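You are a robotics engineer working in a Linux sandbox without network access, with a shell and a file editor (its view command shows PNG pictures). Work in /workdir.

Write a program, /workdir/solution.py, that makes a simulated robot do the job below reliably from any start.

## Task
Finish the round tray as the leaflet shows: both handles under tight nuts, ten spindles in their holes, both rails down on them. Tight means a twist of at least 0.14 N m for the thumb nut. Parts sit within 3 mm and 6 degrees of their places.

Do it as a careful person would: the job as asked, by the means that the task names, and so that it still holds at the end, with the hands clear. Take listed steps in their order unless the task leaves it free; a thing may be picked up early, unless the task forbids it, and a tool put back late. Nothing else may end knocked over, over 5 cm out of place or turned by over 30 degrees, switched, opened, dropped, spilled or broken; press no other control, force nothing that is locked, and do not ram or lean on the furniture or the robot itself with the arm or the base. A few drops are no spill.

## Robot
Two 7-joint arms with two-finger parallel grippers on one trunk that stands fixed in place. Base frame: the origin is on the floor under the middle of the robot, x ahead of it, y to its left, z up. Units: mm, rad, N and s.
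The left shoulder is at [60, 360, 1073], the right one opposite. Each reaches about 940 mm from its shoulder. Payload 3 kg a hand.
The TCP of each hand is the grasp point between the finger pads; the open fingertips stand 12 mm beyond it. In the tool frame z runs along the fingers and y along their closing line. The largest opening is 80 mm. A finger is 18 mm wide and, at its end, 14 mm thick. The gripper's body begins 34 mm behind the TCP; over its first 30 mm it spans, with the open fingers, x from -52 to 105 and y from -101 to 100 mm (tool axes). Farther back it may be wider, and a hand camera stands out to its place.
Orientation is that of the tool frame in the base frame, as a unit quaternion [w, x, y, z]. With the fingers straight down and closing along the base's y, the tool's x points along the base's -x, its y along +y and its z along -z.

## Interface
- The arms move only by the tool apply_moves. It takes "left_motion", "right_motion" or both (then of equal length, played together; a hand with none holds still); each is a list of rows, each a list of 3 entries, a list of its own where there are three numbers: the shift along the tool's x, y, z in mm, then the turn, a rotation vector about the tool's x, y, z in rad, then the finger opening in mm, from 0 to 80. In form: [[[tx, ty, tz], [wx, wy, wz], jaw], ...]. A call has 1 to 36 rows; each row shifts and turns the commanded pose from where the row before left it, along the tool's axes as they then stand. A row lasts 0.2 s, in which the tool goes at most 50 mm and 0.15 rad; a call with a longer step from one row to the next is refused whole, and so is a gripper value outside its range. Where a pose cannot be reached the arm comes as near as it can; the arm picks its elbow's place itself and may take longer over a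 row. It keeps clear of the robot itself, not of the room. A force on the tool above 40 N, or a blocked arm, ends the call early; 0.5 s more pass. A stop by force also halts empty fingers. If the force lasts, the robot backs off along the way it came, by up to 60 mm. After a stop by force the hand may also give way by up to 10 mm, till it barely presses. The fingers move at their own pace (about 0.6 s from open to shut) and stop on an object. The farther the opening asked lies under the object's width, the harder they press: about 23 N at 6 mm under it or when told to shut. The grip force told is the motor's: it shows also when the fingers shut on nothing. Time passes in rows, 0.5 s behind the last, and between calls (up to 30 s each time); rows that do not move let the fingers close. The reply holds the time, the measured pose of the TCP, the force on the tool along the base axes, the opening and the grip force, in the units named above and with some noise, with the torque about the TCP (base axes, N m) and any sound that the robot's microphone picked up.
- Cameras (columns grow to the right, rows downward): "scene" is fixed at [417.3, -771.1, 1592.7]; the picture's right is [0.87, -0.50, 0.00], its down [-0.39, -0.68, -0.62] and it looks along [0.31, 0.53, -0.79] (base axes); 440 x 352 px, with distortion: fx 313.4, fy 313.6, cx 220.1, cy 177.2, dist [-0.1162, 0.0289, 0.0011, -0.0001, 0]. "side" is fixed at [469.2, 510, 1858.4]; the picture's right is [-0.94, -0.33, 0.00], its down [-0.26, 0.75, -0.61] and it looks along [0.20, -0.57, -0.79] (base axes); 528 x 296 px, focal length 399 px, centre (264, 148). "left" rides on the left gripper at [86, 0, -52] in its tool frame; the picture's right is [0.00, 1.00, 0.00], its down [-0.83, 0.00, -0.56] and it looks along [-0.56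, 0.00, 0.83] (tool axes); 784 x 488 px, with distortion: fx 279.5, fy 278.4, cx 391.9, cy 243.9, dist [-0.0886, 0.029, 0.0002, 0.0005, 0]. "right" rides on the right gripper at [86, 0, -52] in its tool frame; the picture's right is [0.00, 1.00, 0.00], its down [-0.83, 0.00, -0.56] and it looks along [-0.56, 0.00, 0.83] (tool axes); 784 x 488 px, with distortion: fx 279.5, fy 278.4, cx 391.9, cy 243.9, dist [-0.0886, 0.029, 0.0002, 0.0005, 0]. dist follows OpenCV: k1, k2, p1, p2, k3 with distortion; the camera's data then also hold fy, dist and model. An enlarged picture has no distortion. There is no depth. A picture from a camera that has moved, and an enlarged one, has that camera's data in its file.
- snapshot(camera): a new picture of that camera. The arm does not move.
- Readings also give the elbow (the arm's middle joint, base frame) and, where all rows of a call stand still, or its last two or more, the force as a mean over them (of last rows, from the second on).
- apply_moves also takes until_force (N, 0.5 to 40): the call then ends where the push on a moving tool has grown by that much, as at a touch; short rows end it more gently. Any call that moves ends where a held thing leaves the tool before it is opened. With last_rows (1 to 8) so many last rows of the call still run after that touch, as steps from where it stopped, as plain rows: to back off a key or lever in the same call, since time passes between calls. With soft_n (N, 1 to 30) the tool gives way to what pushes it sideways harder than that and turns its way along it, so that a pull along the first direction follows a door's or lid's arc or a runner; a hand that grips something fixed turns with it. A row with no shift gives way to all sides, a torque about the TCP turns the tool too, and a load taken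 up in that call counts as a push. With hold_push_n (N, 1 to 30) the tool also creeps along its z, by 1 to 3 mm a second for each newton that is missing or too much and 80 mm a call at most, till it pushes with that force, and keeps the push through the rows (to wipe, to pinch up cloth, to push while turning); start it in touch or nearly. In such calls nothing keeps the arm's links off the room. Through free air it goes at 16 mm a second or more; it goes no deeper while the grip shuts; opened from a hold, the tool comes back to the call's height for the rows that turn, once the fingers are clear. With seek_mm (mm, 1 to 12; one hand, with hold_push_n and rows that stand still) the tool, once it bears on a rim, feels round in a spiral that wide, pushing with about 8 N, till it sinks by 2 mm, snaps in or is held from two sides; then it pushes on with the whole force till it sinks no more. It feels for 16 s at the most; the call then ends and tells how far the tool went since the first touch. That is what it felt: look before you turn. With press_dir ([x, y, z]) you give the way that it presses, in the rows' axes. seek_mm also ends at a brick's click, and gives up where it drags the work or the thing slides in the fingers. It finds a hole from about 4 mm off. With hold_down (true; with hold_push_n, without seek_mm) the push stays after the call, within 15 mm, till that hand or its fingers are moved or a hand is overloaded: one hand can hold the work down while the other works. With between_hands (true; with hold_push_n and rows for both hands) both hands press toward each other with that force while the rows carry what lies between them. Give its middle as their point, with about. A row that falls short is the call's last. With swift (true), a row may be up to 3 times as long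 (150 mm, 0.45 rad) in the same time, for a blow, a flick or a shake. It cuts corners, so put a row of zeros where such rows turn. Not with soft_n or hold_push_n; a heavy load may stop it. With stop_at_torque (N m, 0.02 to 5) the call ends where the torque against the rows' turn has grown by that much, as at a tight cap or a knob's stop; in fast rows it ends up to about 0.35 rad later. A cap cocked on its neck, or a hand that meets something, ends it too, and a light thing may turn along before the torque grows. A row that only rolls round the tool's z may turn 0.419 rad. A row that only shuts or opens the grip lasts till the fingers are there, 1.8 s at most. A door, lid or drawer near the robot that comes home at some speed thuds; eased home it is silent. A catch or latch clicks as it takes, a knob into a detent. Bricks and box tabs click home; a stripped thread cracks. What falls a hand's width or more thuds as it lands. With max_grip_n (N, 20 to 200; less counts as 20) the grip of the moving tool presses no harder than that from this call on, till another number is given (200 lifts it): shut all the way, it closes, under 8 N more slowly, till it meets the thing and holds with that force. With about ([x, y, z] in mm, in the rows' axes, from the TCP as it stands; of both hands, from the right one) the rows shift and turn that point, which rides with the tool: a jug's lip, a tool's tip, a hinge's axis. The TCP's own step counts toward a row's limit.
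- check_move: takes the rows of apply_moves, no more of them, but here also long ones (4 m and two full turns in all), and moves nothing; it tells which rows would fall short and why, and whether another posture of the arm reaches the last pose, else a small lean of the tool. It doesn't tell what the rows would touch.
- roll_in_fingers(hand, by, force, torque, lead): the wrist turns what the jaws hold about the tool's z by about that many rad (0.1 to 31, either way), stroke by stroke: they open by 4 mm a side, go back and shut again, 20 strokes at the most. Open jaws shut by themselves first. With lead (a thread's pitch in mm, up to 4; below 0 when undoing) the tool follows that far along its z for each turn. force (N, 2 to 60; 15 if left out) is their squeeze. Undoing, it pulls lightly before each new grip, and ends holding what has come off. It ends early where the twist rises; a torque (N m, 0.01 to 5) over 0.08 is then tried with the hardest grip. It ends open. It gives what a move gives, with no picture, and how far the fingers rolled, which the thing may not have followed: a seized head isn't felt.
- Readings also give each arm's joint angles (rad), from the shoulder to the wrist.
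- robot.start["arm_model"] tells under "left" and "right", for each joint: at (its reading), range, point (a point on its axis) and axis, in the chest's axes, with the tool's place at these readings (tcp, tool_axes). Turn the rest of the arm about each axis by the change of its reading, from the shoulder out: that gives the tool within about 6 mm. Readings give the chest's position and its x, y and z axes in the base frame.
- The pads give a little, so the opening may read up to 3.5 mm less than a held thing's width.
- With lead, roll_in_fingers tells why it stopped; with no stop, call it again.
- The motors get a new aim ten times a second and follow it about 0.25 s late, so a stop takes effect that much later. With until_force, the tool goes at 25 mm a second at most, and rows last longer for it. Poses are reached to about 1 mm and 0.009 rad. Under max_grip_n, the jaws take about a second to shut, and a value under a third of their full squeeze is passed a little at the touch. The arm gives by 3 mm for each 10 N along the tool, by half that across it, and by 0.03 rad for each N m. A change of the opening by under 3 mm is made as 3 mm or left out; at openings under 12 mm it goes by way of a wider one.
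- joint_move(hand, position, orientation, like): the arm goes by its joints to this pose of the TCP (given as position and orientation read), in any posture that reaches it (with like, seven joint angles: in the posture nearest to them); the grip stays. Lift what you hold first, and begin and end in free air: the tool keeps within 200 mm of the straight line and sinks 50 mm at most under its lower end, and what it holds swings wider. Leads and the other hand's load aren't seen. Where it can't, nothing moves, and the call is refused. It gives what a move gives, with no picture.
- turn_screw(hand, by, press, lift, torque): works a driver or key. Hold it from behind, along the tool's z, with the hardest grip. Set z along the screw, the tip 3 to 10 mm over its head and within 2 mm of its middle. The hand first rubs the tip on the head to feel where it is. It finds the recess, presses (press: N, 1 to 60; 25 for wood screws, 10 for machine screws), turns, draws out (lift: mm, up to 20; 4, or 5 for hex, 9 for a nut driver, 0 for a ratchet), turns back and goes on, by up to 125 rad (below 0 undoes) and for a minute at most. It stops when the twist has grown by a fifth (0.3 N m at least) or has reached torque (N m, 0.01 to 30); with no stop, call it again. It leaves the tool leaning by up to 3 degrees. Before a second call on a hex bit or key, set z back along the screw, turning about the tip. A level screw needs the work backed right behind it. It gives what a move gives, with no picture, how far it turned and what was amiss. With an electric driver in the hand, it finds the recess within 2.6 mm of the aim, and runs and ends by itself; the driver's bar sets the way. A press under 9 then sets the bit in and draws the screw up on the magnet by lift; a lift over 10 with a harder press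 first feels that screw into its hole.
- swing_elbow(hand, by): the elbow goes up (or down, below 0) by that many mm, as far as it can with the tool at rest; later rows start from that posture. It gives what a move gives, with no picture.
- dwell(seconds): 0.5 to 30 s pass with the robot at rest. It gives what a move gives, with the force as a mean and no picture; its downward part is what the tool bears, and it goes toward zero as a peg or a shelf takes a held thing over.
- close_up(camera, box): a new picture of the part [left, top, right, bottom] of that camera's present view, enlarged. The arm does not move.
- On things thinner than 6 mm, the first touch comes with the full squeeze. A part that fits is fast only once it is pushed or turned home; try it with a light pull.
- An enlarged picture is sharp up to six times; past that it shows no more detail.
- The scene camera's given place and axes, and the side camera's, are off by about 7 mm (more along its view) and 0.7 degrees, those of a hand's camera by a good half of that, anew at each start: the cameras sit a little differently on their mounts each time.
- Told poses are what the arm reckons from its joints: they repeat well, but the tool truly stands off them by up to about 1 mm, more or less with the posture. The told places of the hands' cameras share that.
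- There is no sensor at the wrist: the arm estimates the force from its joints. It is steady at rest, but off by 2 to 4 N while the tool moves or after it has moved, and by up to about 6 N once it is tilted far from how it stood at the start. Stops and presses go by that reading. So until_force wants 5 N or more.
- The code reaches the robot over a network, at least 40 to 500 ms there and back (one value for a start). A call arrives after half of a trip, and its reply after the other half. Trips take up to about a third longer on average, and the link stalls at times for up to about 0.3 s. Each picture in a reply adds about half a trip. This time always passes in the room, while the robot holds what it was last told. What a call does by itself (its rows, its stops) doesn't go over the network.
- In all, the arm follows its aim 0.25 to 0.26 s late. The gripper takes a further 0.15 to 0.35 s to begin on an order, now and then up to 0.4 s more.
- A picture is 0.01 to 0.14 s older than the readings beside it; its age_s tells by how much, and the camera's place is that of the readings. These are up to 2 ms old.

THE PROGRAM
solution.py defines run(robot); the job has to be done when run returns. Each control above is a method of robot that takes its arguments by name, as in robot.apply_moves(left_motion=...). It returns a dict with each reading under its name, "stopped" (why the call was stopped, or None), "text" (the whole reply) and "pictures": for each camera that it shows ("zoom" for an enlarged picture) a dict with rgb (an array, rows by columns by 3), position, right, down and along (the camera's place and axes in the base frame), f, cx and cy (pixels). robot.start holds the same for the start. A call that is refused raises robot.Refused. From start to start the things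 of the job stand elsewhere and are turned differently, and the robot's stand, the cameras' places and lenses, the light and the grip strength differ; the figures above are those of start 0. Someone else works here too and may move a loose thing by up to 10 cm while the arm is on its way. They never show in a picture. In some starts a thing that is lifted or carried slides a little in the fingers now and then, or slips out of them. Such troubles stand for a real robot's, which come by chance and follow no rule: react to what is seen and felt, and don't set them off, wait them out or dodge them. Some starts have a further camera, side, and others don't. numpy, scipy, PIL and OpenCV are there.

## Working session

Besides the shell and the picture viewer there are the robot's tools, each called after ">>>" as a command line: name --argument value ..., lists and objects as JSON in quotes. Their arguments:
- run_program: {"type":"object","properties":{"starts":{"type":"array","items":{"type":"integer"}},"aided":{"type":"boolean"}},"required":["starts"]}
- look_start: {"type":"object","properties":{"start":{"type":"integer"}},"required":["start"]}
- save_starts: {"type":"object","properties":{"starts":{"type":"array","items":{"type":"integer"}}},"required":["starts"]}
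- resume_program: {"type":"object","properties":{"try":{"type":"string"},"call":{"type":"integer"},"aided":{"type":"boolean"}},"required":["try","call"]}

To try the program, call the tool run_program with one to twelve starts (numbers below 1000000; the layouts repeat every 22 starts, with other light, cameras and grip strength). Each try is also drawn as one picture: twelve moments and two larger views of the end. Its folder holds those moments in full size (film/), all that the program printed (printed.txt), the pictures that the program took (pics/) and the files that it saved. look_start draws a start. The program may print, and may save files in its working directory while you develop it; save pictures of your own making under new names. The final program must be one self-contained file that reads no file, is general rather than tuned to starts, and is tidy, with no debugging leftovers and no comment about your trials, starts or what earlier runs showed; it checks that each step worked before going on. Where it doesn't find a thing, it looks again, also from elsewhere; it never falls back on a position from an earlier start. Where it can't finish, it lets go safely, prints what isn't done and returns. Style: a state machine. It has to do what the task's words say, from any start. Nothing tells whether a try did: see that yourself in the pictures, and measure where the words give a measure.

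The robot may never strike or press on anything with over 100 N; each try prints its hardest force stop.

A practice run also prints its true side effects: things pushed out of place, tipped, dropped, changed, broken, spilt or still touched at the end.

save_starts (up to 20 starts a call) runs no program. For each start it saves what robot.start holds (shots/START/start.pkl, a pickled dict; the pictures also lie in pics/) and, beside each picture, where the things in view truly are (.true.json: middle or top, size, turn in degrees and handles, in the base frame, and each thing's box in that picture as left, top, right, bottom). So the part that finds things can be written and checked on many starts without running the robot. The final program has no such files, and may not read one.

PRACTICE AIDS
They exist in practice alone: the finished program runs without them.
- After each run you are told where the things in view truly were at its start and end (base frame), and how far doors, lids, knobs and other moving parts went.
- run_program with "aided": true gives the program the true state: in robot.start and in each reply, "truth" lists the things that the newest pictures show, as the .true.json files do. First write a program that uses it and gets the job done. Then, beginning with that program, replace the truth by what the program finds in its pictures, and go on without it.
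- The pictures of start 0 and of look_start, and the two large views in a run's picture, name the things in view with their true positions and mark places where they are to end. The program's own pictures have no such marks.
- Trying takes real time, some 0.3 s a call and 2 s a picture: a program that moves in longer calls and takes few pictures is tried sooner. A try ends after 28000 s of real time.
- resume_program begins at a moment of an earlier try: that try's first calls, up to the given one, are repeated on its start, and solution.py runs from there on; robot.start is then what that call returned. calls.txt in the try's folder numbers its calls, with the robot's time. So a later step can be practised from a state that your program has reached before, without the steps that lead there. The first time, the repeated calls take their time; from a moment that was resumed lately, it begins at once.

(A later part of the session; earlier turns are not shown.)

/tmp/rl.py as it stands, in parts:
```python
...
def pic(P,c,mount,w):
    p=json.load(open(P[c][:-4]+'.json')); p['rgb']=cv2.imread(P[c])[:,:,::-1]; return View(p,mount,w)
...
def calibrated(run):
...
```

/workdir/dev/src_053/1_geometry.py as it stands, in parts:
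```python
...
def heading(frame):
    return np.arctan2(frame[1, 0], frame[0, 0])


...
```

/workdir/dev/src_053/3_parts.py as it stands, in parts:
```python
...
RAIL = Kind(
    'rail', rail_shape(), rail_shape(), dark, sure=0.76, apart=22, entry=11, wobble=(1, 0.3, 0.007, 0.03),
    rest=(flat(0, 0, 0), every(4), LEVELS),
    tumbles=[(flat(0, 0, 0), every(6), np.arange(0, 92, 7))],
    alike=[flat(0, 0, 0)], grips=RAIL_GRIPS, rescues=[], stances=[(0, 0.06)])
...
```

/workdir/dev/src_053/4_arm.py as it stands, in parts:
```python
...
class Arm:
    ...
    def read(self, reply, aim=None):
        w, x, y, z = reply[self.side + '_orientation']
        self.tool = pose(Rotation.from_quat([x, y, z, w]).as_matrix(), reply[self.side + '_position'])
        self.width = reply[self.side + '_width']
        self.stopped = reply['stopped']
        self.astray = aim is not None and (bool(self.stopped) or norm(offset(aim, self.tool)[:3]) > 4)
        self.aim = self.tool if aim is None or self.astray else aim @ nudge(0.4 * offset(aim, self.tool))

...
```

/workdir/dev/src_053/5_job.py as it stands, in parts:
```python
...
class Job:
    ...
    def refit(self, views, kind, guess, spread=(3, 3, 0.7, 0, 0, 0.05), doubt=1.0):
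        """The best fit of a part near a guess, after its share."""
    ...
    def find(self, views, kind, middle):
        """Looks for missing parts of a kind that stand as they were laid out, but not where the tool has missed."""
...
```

```bash
cd /workdir; sed -n 400,790p dev/src/5_job.py
```

```text
        left = Arm(self.robot, 'left')
        left.move(pose(left.tool[:3, :3], SHOULDER * (1, -1, 1) + (340, 60, -20)))
        return State.FIND_TRAY

    def find_tray(self):
        height = SHOULDER[2] - 20
        for x, y in LOOKOUTS:
            views = []
            for aside in (-130, 130):
                self.arm.move(tool_at((x, y + aside, height), 0), rest=2)
                views.append(self.look())
            self.tray = self.seek_tray(views, (x + 130, y), height - np.arange(150, 420, 8))
            if self.tray is not None:
                return State.CALIBRATE
        return State.LEAVE

    def calibrate(self):
        """Finds how the camera sits on the hand, from upright and leaning views of the tray."""
        views = self.look_round(self.tray[:3, 3])
        for spot, lean in (((-40, -40, 140), (0, -0.35)), ((-20, 0, 140), (0.4, 0)), ((-40, 40, 140), (0, 0.35))):
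            self.arm.move(tool_at(self.tray[:3, 3] + spot, np.pi, lean), rest=3)
            views.append(self.look())
        rough = self.seek_tray(views[:4], self.tray[:3, 3], self.tray[2, 3] + np.arange(-24, 25, 4))
        found, share = self.tray if rough is None else rough, 0.0
        for reach in (12, 6, 2):
            found, share = fit(views, self.tray_shape(self.rows, TRAY_EDGE), found, (6, 6, 6, 0, 0, 0.04), reach,
                               play=(4, 4, 4, 0.01, 0.01, 0.01))
            found = self.best_turn(views, found)
        if share < 0.8:
            self.searches += 1
            return State.FIND_TRAY if self.searches < MOST_TRIES else State.LEAVE
        self.mount, self.tray, self.home, self.searches = views[0].mount, found, found, 0
        self.leads = [self.home[:3, 3] + (*station, 0) for station in STATIONS[:2]]
        return State.SEARCH

    def search(self):
        """Looks round each lead, and finds the parts there anew."""
        while self.leads:
            views = self.look_round(self.leads.pop(0))
            middle = views[0].tool[:3, 3]
            aside = norm((middle - self.tray[:3, 3])[:2])
            if aside < 400 and not self.follow_tray(views) and not self.refind_tray():
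                return State.LEAVE
            self.loose = [part for part in self.loose
                          if norm((part.at - middle)[:2]) > 240 or self.follow_part(views, part, 0.05)]
            if aside < 60 and self.seat is not None:
                self.review(views)
            for seat in self.seats if aside < 200 and self.seat is not None else ():
                if seat.kind is RAIL and not seat.filled and self.missing(RAIL) > 0:
                    self.find_cocked(views, seat)
            for kind in KINDS:
                if self.missing(kind) > 0 and (kind is not NUT or self.seat is None):
                    self.find(views, kind, middle)
            for kind in KINDS[::-1] if self.seat is not None else ():
                if self.missing(kind) > 0:
                    self.find_fallen(views, kind, middle)
        self.note_boards()
        return State.CHOOSE

    def note_boards(self):
        """The outlines of the spindles' holder and of the other board follow from the parts laid out on them."""
        spindles, nuts = ([part.at for part in parts] for parts in (self.racked(), self.loose_of(NUT)))
        if len(spindles) > 7 and not len(self.holder):
            self.holder = np.vstack([board_under(spindles, (25, 30), self.table + HOLDER),
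                                     board_under(spindles + nuts, (30, 35), self.table + BOARD)])
        others = self.loose_of(RAIL) + self.loose_of(HANDLE)
        if len(others) > 2 and not len(self.board):
            points = np.vstack([cloud for part in others for cloud in part.kind.shape.clouds(part.pose)])
            self.board = board_under(points, (30, 13), self.table + BOARD)

    def choose(self):
        """Decides on the next step."""
        seat = self.seat = next((seat for seat in self.seats if not seat.done), None) or self.seat
        if self.leads:
            return State.SEARCH
        self.shift = self.tray_shift()
        if self.shift is not None:
            return State.SLIDE_TRAY
        if seat.done:
            return State.INSPECT
        if seat.tries >= MOST_TRIES:
            return State.LEAVE
        if seat.filled:
            return State.RUN_DOWN
        if any(self.adopt(part, plan) for part, plan in self.plans(seat)):
            seat.tries += 1
            return State.PICK
        if self.searches >= len(STATIONS):
            if self.detour == len(DETOURS) or not all(seat.done for seat in self.seats[:4]):
                return State.LEAVE
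            # What is missing or cannot be taken may lie under the tray.
            self.detour, self.searches = self.detour + 1, 0
            return State.CHOOSE
        self.leads.append(self.home[:3, 3] + (*STATIONS[self.searches], 0))
        self.searches += 1
        return State.SEARCH

    def plans(self, seat):
        """Parts and plans that lead toward filling a seat, best first.

        What else lies on the tray is cleared away. A part that blocks the seat comes next, then one that has fallen.
        If that cannot be seated as it lies, it is set down on the tray, from where it can."""
        kind, racked = seat.kind, self.racked() if seat.kind is SPINDLE else []
        for part in self.loose:
            if part.kind is not kind and self.on_tray(part) and len(self.board):
                yield part, self.planner(part).staging(self.board.mean(0) + np.array(SPOTS[:5]) * 1.3)
        parts = [part for part in self.loose_of(kind) if part not in racked]
        blocking = [part for part in parts if norm((part.pose - self.tray @ seat.place)[:2, 3]) < 20]
        parts.sort(key=lambda part: (abs(part.pose[2, 2]) > 0.99, norm((part.at - SHOULDER)[:2])))
        for part in blocking or parts:
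            planner = self.planner(part)
            yield part, planner.seating(kind.grips, self.tray, [seat])
            if kind is SPINDLE:
                for row in self.rows:
                    yield part, planner.seating(kind.rescues, self.tray, [hole for hole in row[:-1] if not hole.filled])
            yield part, planner.staging(carry(self.tray, SPOTS[::-1] if kind in (HANDLE, NUT) else SPOTS))
        for part, self.shift in self.from_holder(racked) if racked and not blocking else ():
            yield part, self.planner(part).seating(kind.grips, self.tray, [seat])

    def from_holder(self, racked):
        """The spindles of the holder, best first, each with the way that the holder is to be drawn by it.

        The holder is drawn within reach by the first of its spindles and pushed back by the last, both near its
        middle."""
        if self.anchor is None:
            self.anchor = np.mean([part.at for part in racked], axis=0) - (35, 0, 0)
        racked.sort(key=lambda part: norm(part.at - self.anchor))
        shift = self.holder_shift(racked)
        farthest = sorted(racked[1:], key=lambda part: -norm((part.at - SHOULDER)[:2]))
        drawing = [] if shift is None else [(part, shift) for part in racked]
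        return drawing + [(part, None) for part in farthest + racked[:1]]

    def holder_shift(self, racked):
        spare = min(SHOULDER[0] + np.sqrt(max(845 ** 2 - (part.at[1] - SHOULDER[1]) ** 2, 0)) - part.at[0]
                    for part in racked)
        if len(racked) == 1 and self.holder_slid[0] < -20:
            return np.array([min(-self.holder_slid[0], spare), -self.holder_slid[1], 0]) if spare > 5 else None
        way = min(12 - spare, self.anchor[0] - SHOULDER[0] - 560)
        return np.array([-way, 0, 0]) if spare < -8 and way > 12 else None

    def tray_shift(self):
        """The far seats are out of reach till the tray is drawn nearer; afterwards it goes back."""
        if self.slides >= 14 or not all(seat.done for seat in self.seats[:4]):
            return None
        if self.detour:
            way = DETOURS[self.detour - 1] - self.tray_slid
            return way if norm(way) > 20 else None
        if all(seat.done for seat in self.seats if seat.place[0, 3] > 0):
            return -self.tray_slid if norm(self.tray_slid) > 20 else None
        excess = max(norm((carry(self.tray, (*hole, 0)) - SHOULDER)[:2]) for hole in HOLES) - 780
        return np.array([-excess - 16, 0, 0]) if excess > 0 else None

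    def slide_tray(self):
        """Draws the tray by the handle whose pull turns it the straighter."""
        self.slides += 1
        handles = [part for part in self.seated() if part.kind is HANDLE]
        turning = np.sign(self.shift[0]) * (heading(self.tray) - heading(self.home) + 0.01)
        handles.sort(key=lambda part: -turning * part.at[1])
        before = self.tray[:3, 3]
        held = any(self.adopt(handle, self.planner(handle).holding()) for handle in handles) and self.take_hold()
        if held:
            self.tray = flat(*self.draw(1)) @ self.tray
            self.let_go()
            self.arm.move(raised(self.arm.aim, 30), step=8)
        if not self.refind_tray():
            return State.LEAVE
        if held:
            self.tray_slid += (self.tray[:3, 3] - before) * (1, 1, 0)
        self.leads += [part.at for part in self.loose if norm((part.at - before)[:2]) < TRAY_RADIUS + 20][:1]
        return State.CHOOSE

    def pick(self):
        if self.seat.kind is NUT:
            self.seat.place[2, 3], self.seat.bias = NUT_SET_ON, None
        if not self.take_hold():
            return self.lose(self.part.at)
        return State.LIFT if self.shift is None else State.SLIDE_HOLDER

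    def slide_holder(self):
        """Draws the holder by the spindle in hand, which is then lifted out of it."""
        way = self.draw(3.5)
        self.holder, self.holder_slid, self.anchor = self.holder + way, self.holder_slid + way, self.anchor + way
        for part in self.racked():
            part.pose = flat(*way) @ part.pose
        if len(self.racked()) > 1:
            self.leads.append(self.anchor + (35, 0, 0))
        return State.LIFT

    def lift(self):
        """Lifts the part, after drawing it out from under the tray's rim if it lies there."""
        self.loose.remove(self.part)
        points = np.vstack(self.part.kind.held.clouds(self.part.pose)) - self.tray[:3, 3]
        covered = TRAY_RADIUS + 8 - norm(points[points[:, 2] < -15, :2], axis=1).min(initial=np.inf)
        if covered > 0:
            outward = points.mean(0) * (1, 1, 0)
            self.arm.move(flat(*covered * outward / norm(outward) + 2 * UP) @ self.arm.aim, step=3, until_force=10)
        if not (self.arm.move(raised(self.arm.aim, 15), step=3) and self.holding()):
            return self.lose(self.part.at)
        return State.SET_DOWN if self.plan.seat is None else State.PLACE

    def set_down(self):
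        """Sets the held part down on a free spot, from where it is taken anew."""
        goal, cleared = self.plan.goal @ inv(self.hold), self.on_tray(self.part)
        if not (self.travel(goal) and self.holding()):
            return self.lose(self.arm.tool[:3, 3])
        if self.lower(raised(goal, 5)):
            self.arm.move(raised(goal, -3), step=0.5, until_force=5)
        self.let_go()
        self.arm.move(backed(self.arm.aim, 25), step=5)
        self.leads += [self.plan.goal[:3, 3]] + ([self.tray[:3, 3]] if cleared and self.part.kind is RAIL else [])
        self.detour = self.searches = 0
        return State.CHOOSE

    def seat_pose(self, height=0.0):
        """Where the tool is when the held part stands so high over its seat."""
        return raised(self.tray @ self.seat.place @ self.plan.goal @ inv(self.hold), height)

    def place(self):
        """Brings the held part over its seat, sets it in and lets go."""
        for attempt in range(4):
            if not (self.travel(self.seat_pose()) and self.holding()):
                break
            views = self.look_at_hold()
            self.follow_hold(views)
            if not self.follow_tray(views[:1], 4.0):
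                if not self.refind_tray():
                    return State.LEAVE
            elif self.insert(confirmed=attempt > 0):
                self.let_go()
                return State.CHECK
            if not self.holding():
                break
        if self.holding():
            self.put_back()
        return self.lose(self.arm.tool[:3, 3])

    def insert(self, confirmed):
        """Aims anew and lowers the part, a little aside if it has caught before. Tells whether it is down.

        It must be felt to bear on its seat, as a spindle that falls the last millimetre may bounce out. Only a rail is
        let go just over its seat: pressed, it can make the spindles spring away."""
        arm, kind = self.arm, self.seat.kind
        for aside in ((0, 0), (0, 0), (1.2, 0), (-1.2, 0), (0, 1), (0, -1)):
            if not (self.lower(self.seat_pose(kind.entry + 12), rest=3) and self.holding()):
                return False
            views = self.look_at_hold()
            # From low down little may show of the tray; then a second look from above has to do.
            if not (self.follow_hold(views) and (self.follow_tray(views[:1], 2.0) or confirmed)):
                return False
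            if kind is SPINDLE:
                self.follow_hole(views[0])
            beside = flat(*carry(flat(0, 0, 0, yaw_and_lean(arm.aim)[0]), (*aside, 0)))
            free = (self.lower(beside @ self.seat_pose(kind.entry + 3), step=4)
                    and arm.move(beside @ self.seat_pose(2), step=1.2, until_force=5 if kind is RAIL else 7))
            if free and kind is RAIL:
                arm.move(beside @ self.seat_pose(RAIL_GAP), step=0.6, rest=1, until_force=5)
            elif free:
                arm.move(raised(arm.aim, -7), step=0.4, until_force=5)
            touching = bool(arm.stopped) or kind is RAIL
            if not (self.holding() and self.follow_hold(self.look_at_hold())):
                return False
            left = (arm.tool - self.seat_pose())[2, 3]
            if left < 2.2 and touching:
                return True
            arm.move(raised(arm.tool, kind.entry + 3 - left), step=2)
            if kind is NUT and abs(left - kind.entry) < 3:
                # How high it has caught tells better than its size how far it is from the camera.
                sight = self.hold[:3, 3] - CAMERA[:3, 3]
                self.hold = flat(*sight * (left - kind.entry) / sight[2]) @ self.hold
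        return False

    def check(self):
        seat = self.seat
        self.arm.move(raised(self.arm.aim, 20), step=5)
        self.arm.move(raised(self.arm.aim, 25), step=15, rest=3)
        seat.filled = True
        views = [self.look()]
        if not (self.follow_tray(views) and self.sits(views, seat)):
            seat.filled = self.refind_tray() and self.sits(self.look_round(self.tray[:3, 3]), seat)
        if not seat.filled:
            return self.lose(self.tray[:3, 3])
        if seat in self.rows[1] and not self.rows[0][-1].done:
            # A spindle that could only be raised in a hole of the later row goes on from there.
            seat.filled = False
            self.loose.append(Part(SPINDLE, self.tray @ seat.place))
        seat.done, seat.tries, self.searches, self.detour = seat.filled and seat.kind is not NUT, 0, 0, 0
        return State.CHOOSE

    def over_nut(self, height, roll):
        return tool_at(carry(self.tray, (*self.seat.place[:2, 3], height)), heading(self.tray) + roll)

    def measure_nut(self):
        """Looks at the nut from over it, and notes how high it stands. Tells whether it was seen."""
        seat, arm = self.seat, self.arm
        over = self.over_nut(62, STROKE)
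        if norm((arm.tool - over)[:2, 3]) > 10:
            self.travel(over, jaw=NUT_JAW)
        elif arm.tool[2, 3] < over[2, 3] - 20:
            arm.move(raised(arm.aim, 22), step=8)
        if not arm.move(over, step=10, jaw=NUT_JAW, rest=3, until_force=10):
            return False
        views = [self.look()]
        if not self.follow_tray(views):
            return False
        views.append(self.look_closer(views[0], carry(self.tray @ seat.place, (0, 0, 10)), 25))
        share, found = self.refit(views, NUT, self.tray @ seat.place, (0.3, 0.3, 4, 0, 0, 0))
        if share < NUT.sure - 0.13:
            return False
        height = found[2, 3] - self.tray[2, 3]
        seat.bias = height - NUT_SET_ON if seat.bias is None else seat.bias
        seat.place[2, 3] = height - seat.bias
        return True

    def straddle_nut(self):
        """Sets the open fingers round the nut, at the start of a stroke. Tells whether the tray is as expected."""
        goal = self.over_nut(max(self.seat.place[2, 3] + 17, 21), STROKE)
        return self.arm.move(goal, step=5, jaw=27, rest=2, until_force=10) and self.follow_tray([self.look()])

    def run_down(self):
        """Spins the nut till it is nearly home, in strokes short enough to miss the handle's bow."""
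        seat = self.seat
        seat.tries += 1
        if not self.measure_nut():
            if not self.refind_tray():
                return State.LEAVE
            seat.filled = self.sits(self.look_round(self.tray[:3, 3]), seat)
            return State.CHOOSE
        strokes = int((seat.place[2, 3] - NUT_DOWN - 0.45) / FALL)
        if strokes < 3:
            return State.TIGHTEN
        roll = np.array([0, 0, 0, 0, 0, STROKE / 2])
        stroke, jaws = [0 * roll, *[roll] * 4, 0 * roll, *[-roll] * 4], [0] * 5 + [27] * 5
        for count in map(len, np.array_split(range(strokes), -(-strokes // 3))):
            if not (self.straddle_nut() and self.arm.play(stroke * count, jaws * count)):
                break
            seat.place[2, 3] -= count * FALL
        return State.CHOOSE

    def tighten(self):
        """Turns the nut home till its twist is felt, and then on with a firm grip."""
        seat, arm = self.seat, self.arm
        for _ in range(7):
            if not self.straddle_nut():
                return State.CHOOSE
            arm.read(self.robot.roll_in_fingers(hand='right', by=2 * STROKE, lead=PITCH, torque=NUT_TWIST))
            arm.jaw, seat.place[2, 3] = NUT_JAW, max(seat.place[2, 3] - FALL, NUT_DOWN)
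            if 'torque' in (arm.stopped or ''):
                break
        wrung = self.wring() and self.wring()
        seat.done = wrung and self.measure_nut() and bool(seat.place[2, 3] < NUT_DOWN + 0.8)
        return State.CHOOSE

    def wring(self):
        """Turns the nut in short steps till the fingers slide over it or the tray begins to turn along."""
        arm = self.arm
        held = self.straddle_nut() and arm.set_jaw(0, max_grip_n=30) and abs(arm.width - NUT_WIDTH) < 2
        before = heading(self.tray)
        for _ in range(4 if held else 0):
            if not (arm.play([np.array([0, 0, 0, 0, 0, 0.22])], [0]) and self.follow_tray([self.look()], 4.0)
                    and abs(heading(self.tray) - before) < 0.04):
                break
        arm.set_jaw(NUT_JAW, max_grip_n=200)
        return bool(held)

    def inspect(self):
        """Looks at the finished tray from all sides, and takes up again whatever is not in its seat."""
        self.inspections += 1
        views = self.look_round(self.tray[:3, 3])
        if not self.follow_tray(views) and self.refind_tray():
            views = self.look_round(self.tray[:3, 3])
        self.review(views)
        if all(seat.done for seat in self.seats) or self.inspections > 2:
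            for seat in self.seats[:6]:
                seat.done = self.sits(views, seat)
            return State.LEAVE
        self.leads.append(self.tray[:3, 3])
        return State.CHOOSE

    def leave(self):
        """Sets down what is still held, takes the hand clear and tells what is left to do."""
        if self.hold is not None:
            self.put_back()
        if self.tray is not None:
            self.travel(tool_at(SHOULDER + (440, 0, -50), 0))
        undone = [seat.name for seat in self.seats if not seat.done]
        print('Not done: ' + ', '.join(undone) + '.' if undone else 'The tray is finished.')


def run(robot):
    Job(robot).run()
```

```bash
cd /workdir; cat dev/debug.py dev/off.py dev/build.py; cat /tmp/rl.py /tmp/v.py /tmp/cs.py /tmp/tr.py; ls runs | tail -40
```

```text
# ======== dev only
import pickle, time, traceback, sys
np.set_printoptions(precision=2, suppress=True, linewidth=250)
_log = open('debug.txt', 'w'); _n = dict(calls=0, clock=0, pics=0, truth=None, t0=time.process_time())
def say(*a): print(*a, file=_log, flush=True)
def six(T): o = offset(np.eye(4), T); return np.r_[o[:3], np.degrees(o[3:])]
class Spy:
    def __init__(s, r): s._r = r; s.start = r.start; s.Refused = r.Refused
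    def __getattr__(s, name):
        f = getattr(s._r, name)
        def call(**kw):
            rep = f(**kw); _n['calls'] += 1
            if 'clock' in rep: _n['clock'] = rep['clock']
            if rep.get('truth'): _n['truth'] = rep['truth']
            if name in ('snapshot', 'close_up'): say(f"  #{_n['calls']} {name}")
            elif 'right_position' in rep:
                w, x, y, z = rep['right_orientation']; T = pose(Rotation.from_quat([x, y, z, w]).as_matrix(), rep['right_position']); yaw, lean = yaw_and_lean(T)
                extra = [l for l in rep['text'].split('\n') if l and not l.startswith(('left_', 'right_', 'chest', 'clock', 'right joints', 'left joints', 'stopped in'))]
                say(f"  #{_n['calls']} t{rep['clock']:.0f} {name[:5]} n{len(kw.get('right_motion', []))}", T[:3, 3].round(1), 'y%.2f' % yaw, lean, 'f', np.array(rep['right_ft_force']), 'w', rep['right_width'], ('g%.0f' % rep['right_grip_force']) if rep['right_grip_force'] > 5 else '', ('STOP ' + rep['stopped'][:150]) if rep['stopped'] else '', extra or '')
            return rep
        return call
_fit = fit
def fit(views, shape, guess, spread, reach=3.0, hiders=(), about=None, play=None):
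    T, sh = _fit(views, shape, guess, spread, reach, hiders, about, play)
    name = next((k.name + ('-held' if about is not None else '') for k in KINDS if shape is k.shape or shape is k.held), 'tray')
    if name == 'tray' and not np.any(spread): say(f'       marks {sh:.2f}')
    elif sys._getframe(2).f_code.co_name != 'find' and sys._getframe(1).f_code.co_name not in ('fit_fallen', '<listcomp>', 'find_cocked') and sys._getframe(3).f_code.co_name != 'review':
        say(f'     fit {name} v{len(views)} r{reach} {sh:.2f}', T[:3, 3].round(1), 'd', np.r_[(T - guess)[:3, 3], np.degrees(Rotation.from_matrix(T[:3, :3] @ guess[:3, :3].T).as_rotvec())].round(1))
    return T, sh
def _pack(job):
    def enc(v):
        if isinstance(v, Part): return ('P', v.kind.name, v.pose, job.loose.index(v) if v in job.loose else -1)
        if isinstance(v, Plan): return ('L', v.cost, vars(v.grip), v.start, None if v.seat is None else job.seats.index(v.seat), v.goal)
        if isinstance(v, Seat): return ('S', job.seats.index(v))
        return v
    d = {k: enc(v) for k, v in vars(job).items() if k not in ('robot', 'arm', 'seats', 'loose', 'rows')}
    return d, [{k: v for k, v in vars(s).items() if k != 'kind'} for s in job.seats], [{**vars(p), 'kind': p.kind.name} for p in job.loose], job.arm.jaw
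def _unpack(job, packed):
    d, seats, loose, jaw = packed; K = {k.name: k for k in KINDS}
    for s, v in zip(job.seats, seats): vars(s).update(v)
    job.loose = [Part(**{**p, 'kind': K[p['kind']]}) for p in loose]; job.arm.jaw = jaw
    for k, v in d.items():
        if isinstance(v, tuple) and v and isinstance(v[0], str) and v[0] == 'L': v = Plan(v[1], Grip(**v[2]), v[3], None if v[4] is None else job.seats[v[4]], v[5])
        elif isinstance(v, tuple) and v and isinstance(v[0], str): v = job.seats[v[1]] if v[0] == 'S' else job.loose[v[3]] if v[3] >= 0 else Part(K[v[1]], v[2])
        setattr(job, k, v)
_ff = Job.fit_fallen if 'Spy' in globals() else None
def _fit_fallen(self, views, kind, guess):
    sh, T = _ff(self, views, kind, guess)
    if sh > kind.sure - 0.2: say(f"     fallen {kind.name} {'zoom' if views[0].focal[0] > 290 else 'wide'} {sh:.2f}", kind.middle(T).round(1), 'tilt %.0f' % np.degrees(tilt(T)))
    return sh, T
if _ff: Job.fit_fallen = _fit_fallen
RESUME = None
STOP_AFTER = None
def HOOK(job, state): return state
def run(robot):
    job = Job(Spy(robot)); state = State.PARK_LEFT; states = {}
    if RESUME:
        name, packed, _n['calls'] = pickle.loads(RESUME); _unpack(job, packed); state = State[name]
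    try:
        while state is not None:
            state = HOOK(job, state)
            if state is None: break
            states[_n['calls']] = (state.name, pickle.loads(pickle.dumps(_pack(job))), _n['calls']); pickle.dump(states, open('states.pkl', 'wb'))
            say(f"== {state.name} call {_n['calls']} t{_n['clock']:.0f} cpu{time.process_time() - _n['t0']:.0f}", job.seat.name if job.seat else '', f'try{job.seat.tries}' if job.seat else '')
            new = getattr(job, state.name.lower())()
            if state is State.LEAVE: break
            if state is State.SEARCH: say('   loose', ' '.join(f"{p.kind.name[0]}({p.at[0]:.0f},{p.at[1]:.0f},{p.at[2]:.0f}{'' if abs(p.pose[2,2])>.99 else ' t%.0f' % np.degrees(tilt(p.pose))})" for p in job.loose))
            if state is State.CHOOSE and new is State.PICK:
                P = job.plan; a = P.start @ P.grip.tool; b = (P.goal if P.seat is None else job.tray @ P.seat.place @ P.goal) @ P.grip.tool
                say('   plan', job.part.kind.name, 'cost %.1f w%.0f' % (P.cost, P.grip.width), a[:3, 3].round(), 'y%.2f' % yaw_and_lean(a)[0], yaw_and_lean(a)[1], '->', P.seat.name if P.seat else 'stage t%.0f' % np.degrees(tilt(P.goal)), b[:3, 3].round(), 'y%.2f' % yaw_and_lean(b)[0], yaw_and_lean(b)[1])
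            state = new
    except Exception:
        say(traceback.format_exc()); print(traceback.format_exc()[-600:])
import pickle,time,glob,sys
for f in ('1_geometry','2_vision','3_parts'): exec(open(f'/workdir/dev/src/{f}.py').read())
np.set_printoptions(precision=2,suppress=True,linewidth=220)
def load(s):
    log,tr=pickle.load(open(f'/workdir/runs/022_start{s}/views.pkl','rb'))
    return [View(l[1],np.zeros(6),l[3]) for l in log],tr
def six(T): o=offset(np.eye(4),T); return np.r_[o[:3],np.degrees(o[3:])]
def draw(view,items,up=1):
    img=cv2.resize(view.rgb[:,:,::-1].astype(np.uint8),None,fx=up,fy=up,interpolation=cv2.INTER_CUBIC)
    for shape,where in items:
        p,n,t=outline(view,shape,where)
        for u,v in (view.project(carry(where,p))+.5)*up-.5: cv2.circle(img,(int(u*16),int(v*16)),14,(0,255,0),-1,cv2.LINE_AA,4)
    return img
for f in ('4_arm','5_job'): exec(open(f'/workdir/dev/src/{f}.py').read())
import json,re,os
_d=open('/workdir/dev/debug.py').read(); exec(_d[_d.index('def _pack'):_d.index('_ff = Job')])
def run_pics(run):
    """call number -> picture file"""
    calls=[int(l.split()[0]) for l in open(f'/workdir/runs/{run}/calls.txt') if re.search('snapshot|close_up',l)]
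    files=sorted((f for f in glob.glob(f'/workdir/runs/{run}/pics/*.png') if not os.path.basename(f).startswith('000')),key=lambda f:int(os.path.basename(f).split('_')[0]))
    return dict(zip(calls[len(calls)-len(files):],files))
def width_at(run,call):
    w=80
    for l in open(f'/workdir/runs/{run}/debug.txt'):
        m=re.match(r'\s+#(\d+) .* w ([\d.]+)',l)
        if m and int(m[1])<call: w=float(m[2])
    return w
def job_at(run,call):
    st=pickle.load(open(f'/workdir/runs/{run}/states.pkl','rb')); k=max(c for c in st if c<=call)
    class Rb: start=pickle.load(open('/workdir/shots/1/start.pkl','rb'))
    J=Job(Rb); _unpack(J,st[k][1]); return J
def view_at(run,call,J):
    f=run_pics(run)[call]; p=json.load(open(f[:-4]+'.json')); p['rgb']=cv2.imread(f)[:,:,::-1]
    return View(p,J.mount,width_at(run,call))
"""python3 dev/build.py final | dev [run_folder call] [extra.py]"""
import sys,glob,pickle
src=''.join(open(f).read() for f in sorted(glob.glob('/workdir/dev/src/*.py')))
if sys.argv[1]=='dev':
    src+=open('/workdir/dev/debug.py').read(); a=sys.argv[2:]
    if a and not a[0].endswith('.py'):
        st=pickle.load(open(f'/workdir/runs/{a[0]}/states.pkl','rb'))[int(a[1])]; src+='RESUME = %r\n'%pickle.dumps(st); a=a[2:]; print('resume in',st[0])
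    if a: src+=open(a[0]).read()
open('/workdir/solution.py','w').write(src); compile(src,'solution.py','exec')
import os; os.environ['OMP_NUM_THREADS']=os.environ['OPENBLAS_NUM_THREADS']='1'
exec(open('/workdir/dev/off.py').read())
def pic(P,c,mount,w):
    p=json.load(open(P[c][:-4]+'.json')); p['rgb']=cv2.imread(P[c])[:,:,::-1]; return View(p,mount,w)
def tool_of(P,c):
    p=json.load(open(P[c][:-4]+'.json')); p['rgb']=np.zeros((2,2,3)); return View(p,np.zeros(6),80).tool
def calibrated(run):
    P=run_pics(run)
    class Rb: start=pickle.load(open('/workdir/shots/1/start.pkl','rb'))
    J=Job(Rb); cs=sorted(P); v=[pic(P,c,np.zeros(6),80) for c in cs[:9]]
    J.tray=J.seek_tray(v[:2],(750,-300),1053-np.arange(150,420,8)); views=v[2:]
    found=J.seek_tray(views[:4],J.tray[:3,3],J.tray[2,3]+np.arange(-24,25,4))
    for reach in (12,6,2):
        found,share=fit(views,J.tray_shape(J.rows,TRAY_EDGE),found,(6,6,6,0,0,0.04),reach,play=(4,4,4,0.01,0.01,0.01)); found=J.best_turn(views,found)
    J.mount,J.tray,J.home=views[0].mount,found,found
    return J,P
def work(run):
    J,P=calibrated(run); cs=[c for c in sorted(P) if 'zoom' not in P[c]]; T={c:tool_of(P,c) for c in cs}; out=[]
    for i,c in enumerate(cs[2:-1],2):
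        z=[T[k][2,3] for k in cs[i-1:i+2]]
        if 805<z[1]<814 and 18<z[0]-z[1]<26 and 40<z[2]-z[1]<50:
            far=T[c][0,3]>740; seat=J.seats[11 if far else 17]
            for s in J.seats: s.filled=J.seats.index(s)<J.seats.index(seat)
            J.seat=seat; J.part=Part(RAIL,np.eye(4)); best=None
            v0,v1,v2=pic(P,cs[i-1],J.mount,20),pic(P,c,J.mount,20),pic(P,cs[i+1],J.mount,32)
            for g in RAIL_GRIPS:
                if tilt(g.tool)<np.pi-0.01: continue
                J.hold=inv(g.tool); tr=v1.tool@J.hold@inv(seat.place); tr=flat(*tr[:2,3],J.home[2,3],heading(tr))
                if abs(heading(tr)-heading(J.home))<0.4:
                    sh=fit([v0],J.tray_shape(J.rows,TRAY_EDGE),tr,(4,4,1,0,0,.03),4,J.in_hand(v0))
                    s2=fit([v0],J.tray_shape(J.rows),sh[0],np.zeros(6),1,J.in_hand(v0))[1]+fit([v0],RAIL.held,v0.tool@J.hold,(1,1,1,.01,.03,.01),2.5)[1]
                    if best is None or sh[1]+s2>best[0]: best=sh[1]+s2,sh[0],J.hold
            _,J.tray,J.hold=best
            J.follow_hold([v0]); J.follow_tray([v0],2.); J.follow_hold([v1]); a=six(inv(J.tray@seat.place)@v1.tool@J.hold); t0=J.tray
            J.follow_tray([v1],2.); b=six(inv(J.tray@seat.place)@v1.tool@J.hold); held=v1.tool@J.hold
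            J.hold=None; seat.filled=True; J.follow_tray([v2]); sh,R=J.refit([v2],RAIL,J.tray@seat.place,(1,1,2,.04,.04,.01))
            out.append(f"{run[4:]} {c} {'far ' if far else 'near'} rel {a} tray2 {b[:3]} landed {sh:.2f} {six(inv(J.tray@seat.place)@R)}")
    return out
if __name__=='__main__':
    from multiprocessing import Pool
    with Pool(6) as p:
        for o in p.map(work,sorted(os.path.basename(d) for d in glob.glob(f'/workdir/runs/{sys.argv[1]}_*'))): print('\n'.join(o))
import sys
exec(open('/workdir/dev/off.py').read())
run=sys.argv[1]; calls=list(map(int,sys.argv[2:])); P=run_pics(run)
ims=[cv2.imread(P[c]) for c in calls]; ims=[cv2.resize(i,(784,488)) for i in ims]
if len(ims)%2: ims.append(0*ims[0])
cv2.imwrite('/tmp/a.png',np.vstack([np.hstack(ims[i:i+2]) for i in range(0,len(ims),2)]))
# contact sheet: python3 /tmp/cs.py RUN from to [step]  (wide snapshots only unless z)
import sys
exec(open('/workdir/dev/off.py').read())
run=sys.argv[1]; a,b=int(sys.argv[2]),int(sys.argv[3]); st=int(sys.argv[4]) if len(sys.argv)>4 else 1; P=run_pics(run)
cs=[c for c in sorted(P) if a<=c<=b and 'zoom' not in P[c]][::st][:48]
n=6 if len(cs)>16 else 4
w=1560//n; h=w*488//784
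ims=[]
for c in cs:
    i=cv2.resize(cv2.imread(P[c]),(w,h),interpolation=cv2.INTER_AREA); cv2.putText(i,str(c),(3,16),0,0.55,(0,0,255),2); ims.append(i)
while len(ims)%n: ims.append(0*ims[0])
cv2.imwrite('/tmp/a.png',np.vstack([np.hstack(ims[i:i+n]) for i in range(0,len(ims),n)]))
# camera track: python3 /tmp/tr.py RUN from to
import sys
exec(open('/workdir/dev/off.py').read())
run=sys.argv[1]; a,b=int(sys.argv[2]),int(sys.argv[3]); P=run_pics(run); out=[]
for c in sorted(P):
    if a<=c<=b and 'zoom' not in P[c]:
        p=json.load(open(P[c][:-4]+'.json')); p['rgb']=np.zeros((2,2,3)); t=View(p,np.zeros(6),80).tool[:3,3]
        s='%.0f,%.0f,%.0f'%tuple(t)
        if not out or out[-1][1]!=s: out.append((c,s))
print(' '.join(f'{c}:{s}' for c,s in out))
048_start47
048_start48
048_start52
049_start36
050_start30
050_start34
050_start35
050_start37
050_start38
050_start39
050_start40
050_start41
051_start55
051_start56
051_start57
051_start58
051_start59
051_start60
051_start61
051_start62
051_start63
051_start64
051_start65
051_start66
052_start61
053_start67
053_start68
053_start69
053_start70
053_start71
053_start72
053_start73
053_start74
053_start75
053_start76
053_start77
053_start78
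054_start72
054_start74
054_start77
```

```bash
cd /workdir; python3 /tmp/tr.py 053_start70 780 830; python3 /tmp/v.py 053_start70 798 800 807 818
```

```text
781:628,-363,867 784:627,-363,813 789:627,-363,789 795:627,-364,834 798:813,-541,867 800:814,-541,775 807:602,-269,842 809:602,-269,833 813:602,-269,811 818:602,-268,856 821:745,-282,950 823:745,-281,950 825:744,-281,951 827:744,-282,950
```

View /tmp/a.png

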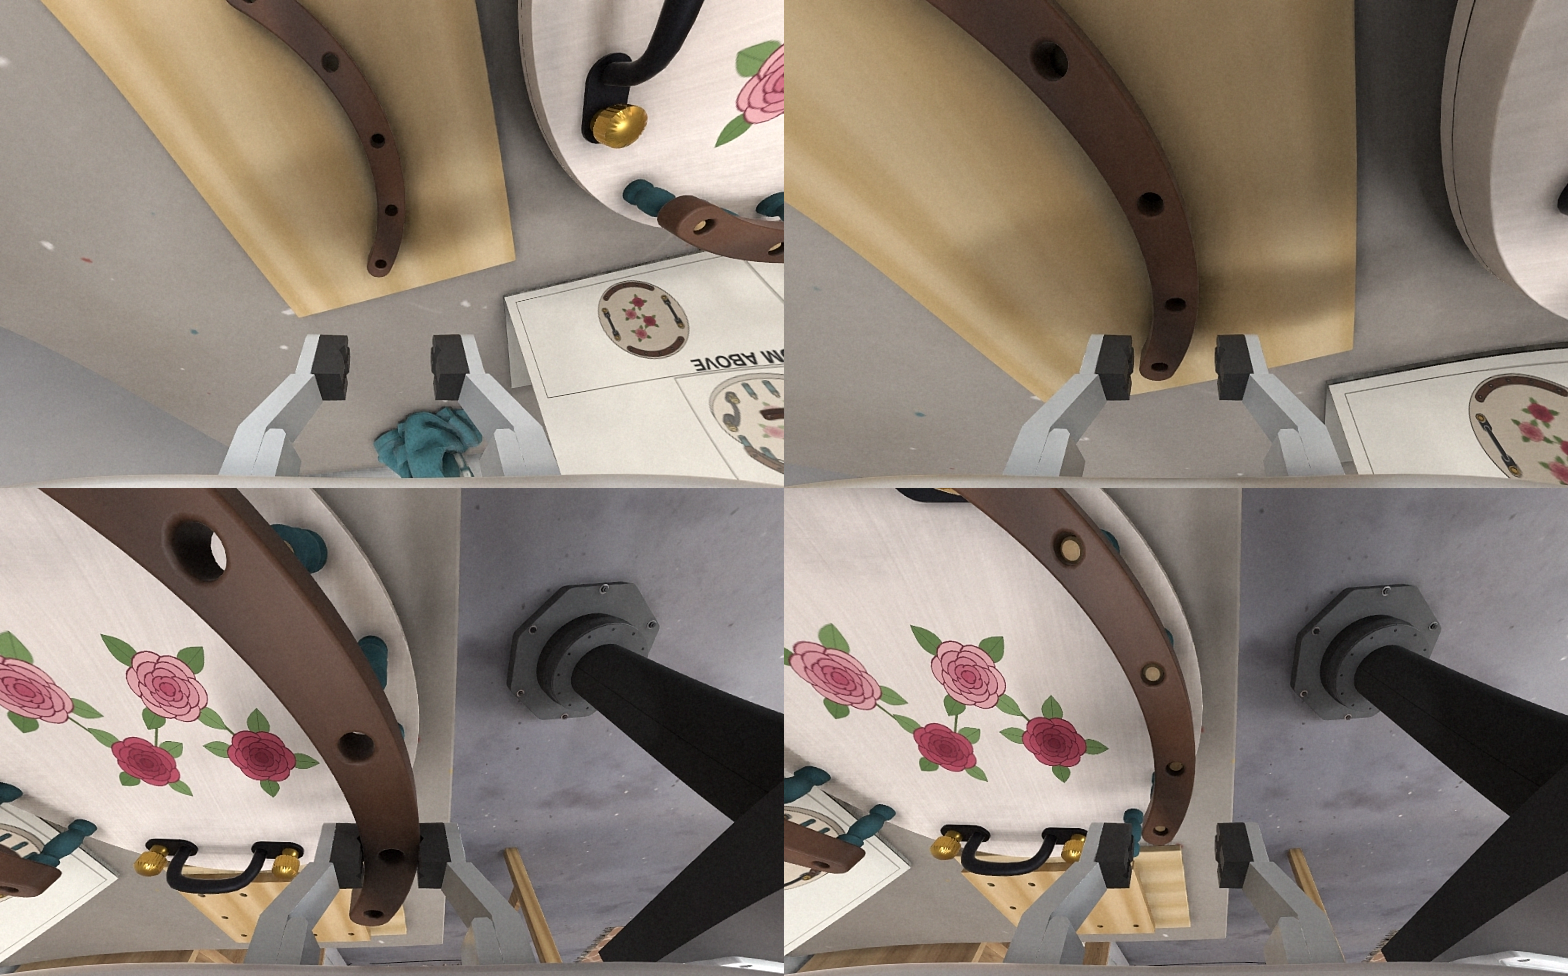

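```bash
cd /workdir; python3 /tmp/tr.py 053_start70 0 130; cat > /tmp/f70.py <<'E'
src=open('/tmp/rl.py').read(); exec(src[:src.index('def work')])
J,P=calibrated('053_start70'); cs=sorted(P)
print(cs[:20])
for grp in (cs[9:13],cs[13:17]):
    v=[pic(P,c,J.mount,80) for c in grp]
    J.find(v,RAIL,v[0].tool[:3,3])
    for p in J.loose: print(p.kind.name,p.at,np.degrees(heading(p.pose)),J.refit(v,RAIL,p.pose)[0])
E
python3 /tmp/f70.py; ls runs/053_start70; grep -i -n rail runs/053_start70/*.txt | head
```

```text
3:620,-430,1053 5:619,-170,1053 7:758,-268,948 9:758,-268,949 11:759,-269,949 13:758,-269,949 15:718,-309,899 17:738,-268,899 19:718,-229,899 21:686,15,950 25:687,16,950 27:687,15,950 29:737,-565,950 31:737,-564,950 33:737,-565,950 37:765,-606,867 39:765,-606,786 46:767,-143,831 48:767,-144,814 52:767,-144,787 57:767,-144,832 60:766,-651,866 62:765,-650,785 69:747,-388,821 71:748,-386,813 75:748,-386,787 80:749,-386,832 83:652,-41,866 85:652,-40,776 92:709,-139,833 95:707,-139,803 100:707,-139,786 106:707,-139,830 108:707,-140,822 111:707,-139,786 117:707,-139,785 120:707,-140,785 126:706,-141,784
[3, 5, 7, 9, 11, 13, 15, 17, 19, 21, 23, 25, 27, 29, 31, 33, 35, 37, 39, 46]
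rail [ 764.51 -479.36  729.35] 90.05271236299231 0.9535333978702807
rail [ 813.42 -539.93  729.26] 70.08209006337981 0.7889344262295082
calls.txt
film
film.png
pics
printed.txt
solution.py
```

```bash
cd /workdir; ls runs/*/debug.txt | sed 's/_start.*//' | sort | uniq -c | tail -15; for k in "rail v1" "rail v4" "rail-held" "handle v1" "nut v1" "spindle v1"; do echo "$k"; cat runs/04[2-9]_*/debug.txt runs/05*_*/debug.txt | grep "fit $k" | awk '{for(i=1;i<=NF;i++) if($i ~ /^r[0-9]/){print substr($(i+1),1,3)}}' | sort | uniq -c | tr '\n' ' '; echo; done
```

```text
      8 runs/039
      8 runs/040
      4 runs/041
     10 runs/042
      8 runs/043
      1 runs/044
      8 runs/045
      1 runs/046
      1 runs/047
      8 runs/048
      1 runs/049
      8 runs/050
     12 runs/051
      1 runs/052
      3 runs/054
rail v1
     15 0.1      13 0.2      13 0.3       6 0.4       5 0.5       8 0.6      69 0.7     300 0.8     124 0.9       1 1.0 
rail v4
      3 0.0      13 0.1      18 0.2      10 0.3       1 0.4      11 0.8     146 0.9      14 1.0 
rail-held
      1 0.1      36 0.2     102 0.3     114 0.4      39 0.5       7 0.6       8 0.7      48 0.8     289 0.9 
handle v1
      3 0.0      12 0.1      12 0.2      24 0.8     345 0.9      72 1.0 
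nut v1
      6 0.2       2 0.4      47 0.5     228 0.6     459 0.7     149 0.8     120 0.9      51 1.0 
spindle v1
      3 0.0       4 0.3       5 0.4      10 0.7      46 0.8     963 0.9     305 1.0 
```

```bash
cd /workdir; python3 /tmp/tr.py 053_start69 0 330; cat runs/053_start69/printed.txt; sed -n 120,175p runs/053_start69/calls.txt | cut -c1-200
```

```text
3:620,-430,1052 5:619,-170,1053 7:761,-272,957 9:762,-272,957 11:761,-272,957 13:762,-272,957 15:721,-313,907 17:741,-272,907 19:721,-232,907 21:699,14,951 23:700,14,951 25:700,15,951 29:751,-566,949 31:750,-566,949 33:750,-565,949 37:775,-603,868 39:775,-603,785 42:775,-604,951 44:776,-603,950 46:775,-604,951 48:775,-603,951 50:734,-626,876 52:735,-621,802 65:670,-261,951 67:669,-261,951 69:670,-260,951 73:774,-500,950 79:773,-501,951 82:774,-500,950 85:675,-259,868 87:676,-259,817 94:776,-144,830 96:776,-145,814 100:777,-145,788 105:776,-145,833 108:775,-648,870 110:776,-648,786 117:763,-388,821 119:763,-387,814 123:763,-387,788 128:762,-387,833 131:650,-39,868 133:650,-40,777 140:719,-140,834 143:720,-140,803 147:720,-141,833 150:720,-141,803 155:721,-140,791 159:720,-141,802 163:720,-141,791 167:718,-142,803 171:720,-141,791 175:720,-141,803 180:719,-141,791 184:720,-142,803 189:721,-140,791 193:720,-141,802 197:721,-142,791 202:720,-141,833 205:719,-140,803 209:721,-141,791 213:719,-141,803 218:720,-141,791 222:719,-141,803 227:720,-141,791 231:719,-141,803 235:718,-141,791 239:719,-141,803 244:719,-140,791 248:719,-141,802 253:720,-142,791 258:719,-141,833 261:719,-141,803 266:720,-141,791 270:719,-141,803 274:719,-141,791 278:719,-141,803 282:722,-141,791 286:720,-141,802 290:719,-141,791 294:720,-141,803 298:720,-140,791 302:720,-141,803 307:721,-142,791 317:648,-40,949 319:649,-39,949 321:649,-40,949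 323:649,-40,950 325:653,-40,949 328:653,-39,949
Not done: near right nut, far left nut, far right nut, far spindle 1, far spindle 2, far spindle 3, far spindle 4, far spindle 5, far rail, near spindle 1, near spindle 2, near spindle 3, near spindle 4, near spindle 5, near rail.
120 240.2 s apply_moves
121 243.6 s apply_moves
122 246.1 s apply_moves
123 246.1 s snapshot
124 247.1 s apply_moves
125 248.5 s apply_moves
126 249.8 s apply_moves
127 251.4 s apply_moves
128 251.4 s snapshot
129 253.2 s apply_moves
130 259.4 s apply_moves
131 259.4 s snapshot
132 264.2 s apply_moves
133 264.3 s snapshot
134 265.3 s apply_moves
135 267.5 s apply_moves
136 268.9 s apply_moves
137 270.5 s apply_moves
138 272.0 s apply_moves
139 277.8 s apply_moves
140 277.9 s snapshot
141 277.9 s close_up
142 280.7 s apply_moves
143 280.7 s snapshot
144 280.8 s close_up
145 281.9 s apply_moves
146 283.2 s apply_moves
147 283.3 s snapshot
148 283.4 s close_up
149 285.8 s apply_moves
150 286.0 s snapshot
151 286.1 s close_up
152 287.7 s apply_moves
153 289.3 s apply_moves
154 291.6 s apply_moves
155 291.6 s snapshot
156 291.7 s close_up
157 292.7 s apply_moves
158 294.3 s apply_moves
159 294.3 s snapshot
160 294.4 s close_up
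161 296.1 s apply_moves
162 298.1 s apply_moves
163 298.1 s snapshot
164 298.2 s close_up
165 299.2 s apply_moves
166 300.8 s apply_moves
167 300.8 s snapshot
168 300.9 s close_up
169 302.6 s apply_moves
170 304.4 s apply_moves
171 304.4 s snapshot
172 304.5 s close_up
173 305.5 s apply_moves
174 307.1 s apply_moves
175 307.1 s snapshot
```

```bash
cd /workdir; python3 /tmp/v.py 053_start69 143 144 155 156
```

```text
(no output)
```

View /tmp/a.png

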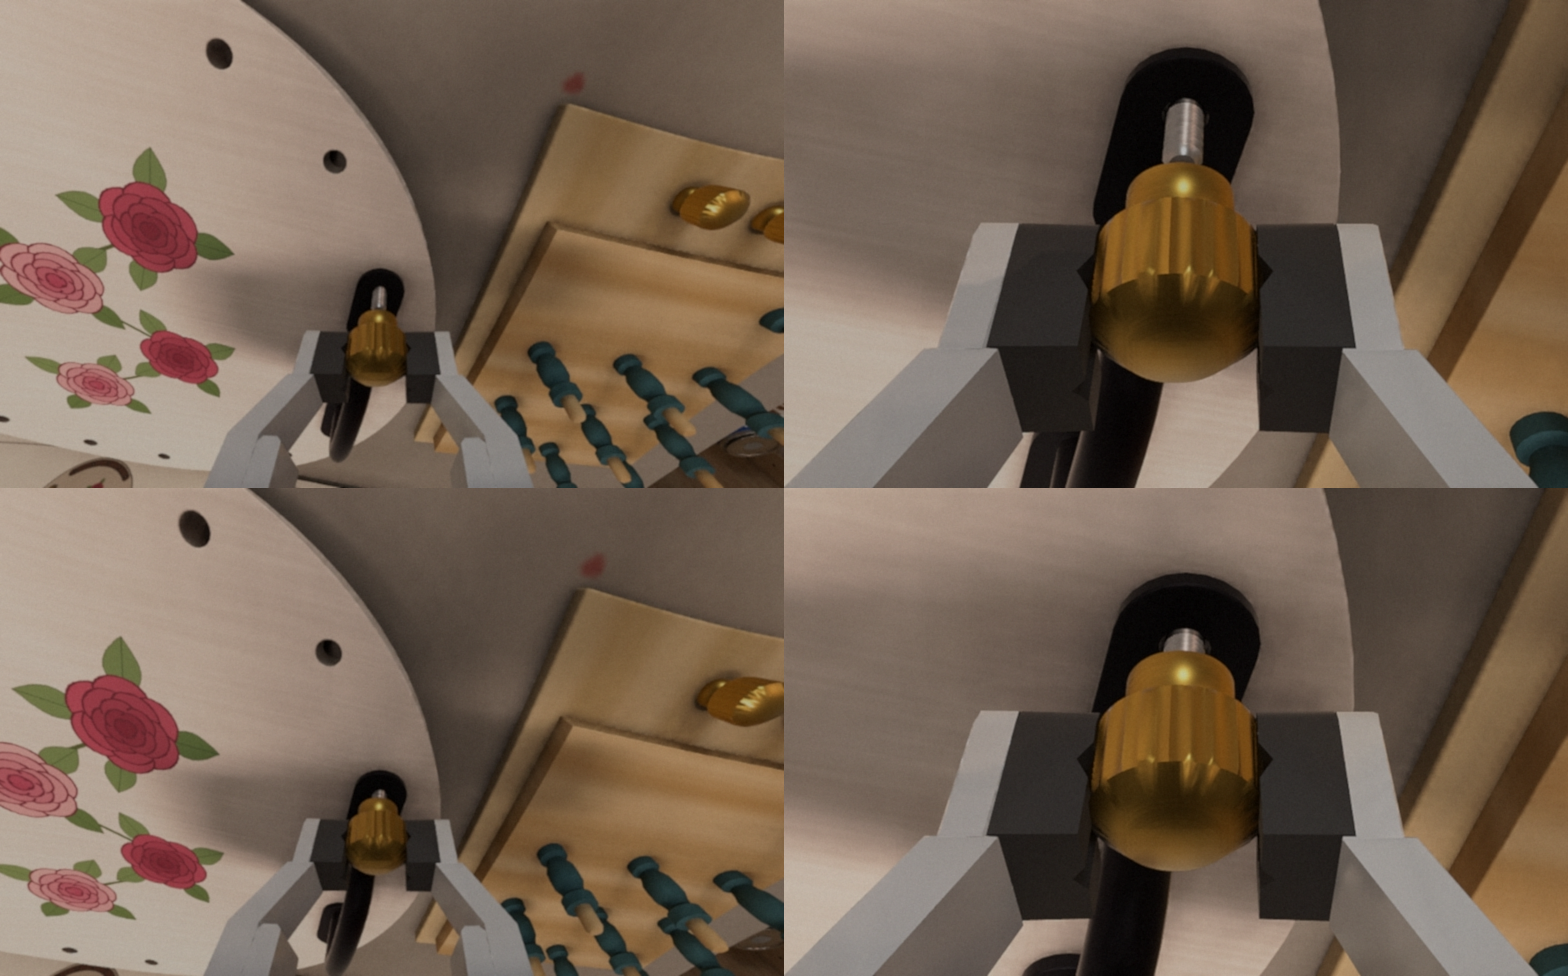

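>>> save_starts --starts '[67,68,69,70,71,73,75,76]'

```text
shots/67: start.pkl, pics/000_scene.true.json, pics/000_right.true.json, pics/000_left.true.json, pics/000_side.true.json
shots/68: start.pkl, pics/000_scene.true.json, pics/000_right.true.json, pics/000_left.true.json, pics/000_side.true.json
shots/69: start.pkl, pics/000_scene.true.json, pics/000_right.true.json, pics/000_left.true.json, pics/000_side.true.json
shots/70: start.pkl, pics/000_scene.true.json, pics/000_right.true.json, pics/000_left.true.json, pics/000_side.true.json
shots/71: start.pkl, pics/000_scene.true.json, pics/000_right.true.json, pics/000_left.true.json, pics/000_side.true.json
shots/73: start.pkl, pics/000_scene.true.json, pics/000_right.true.json, pics/000_left.true.json, pics/000_side.true.json
shots/75: start.pkl, pics/000_scene.true.json, pics/000_right.true.json, pics/000_left.true.json, pics/000_side.true.json
shots/76: start.pkl, pics/000_scene.true.json, pics/000_right.true.json, pics/000_left.true.json, pics/000_side.true.json
```

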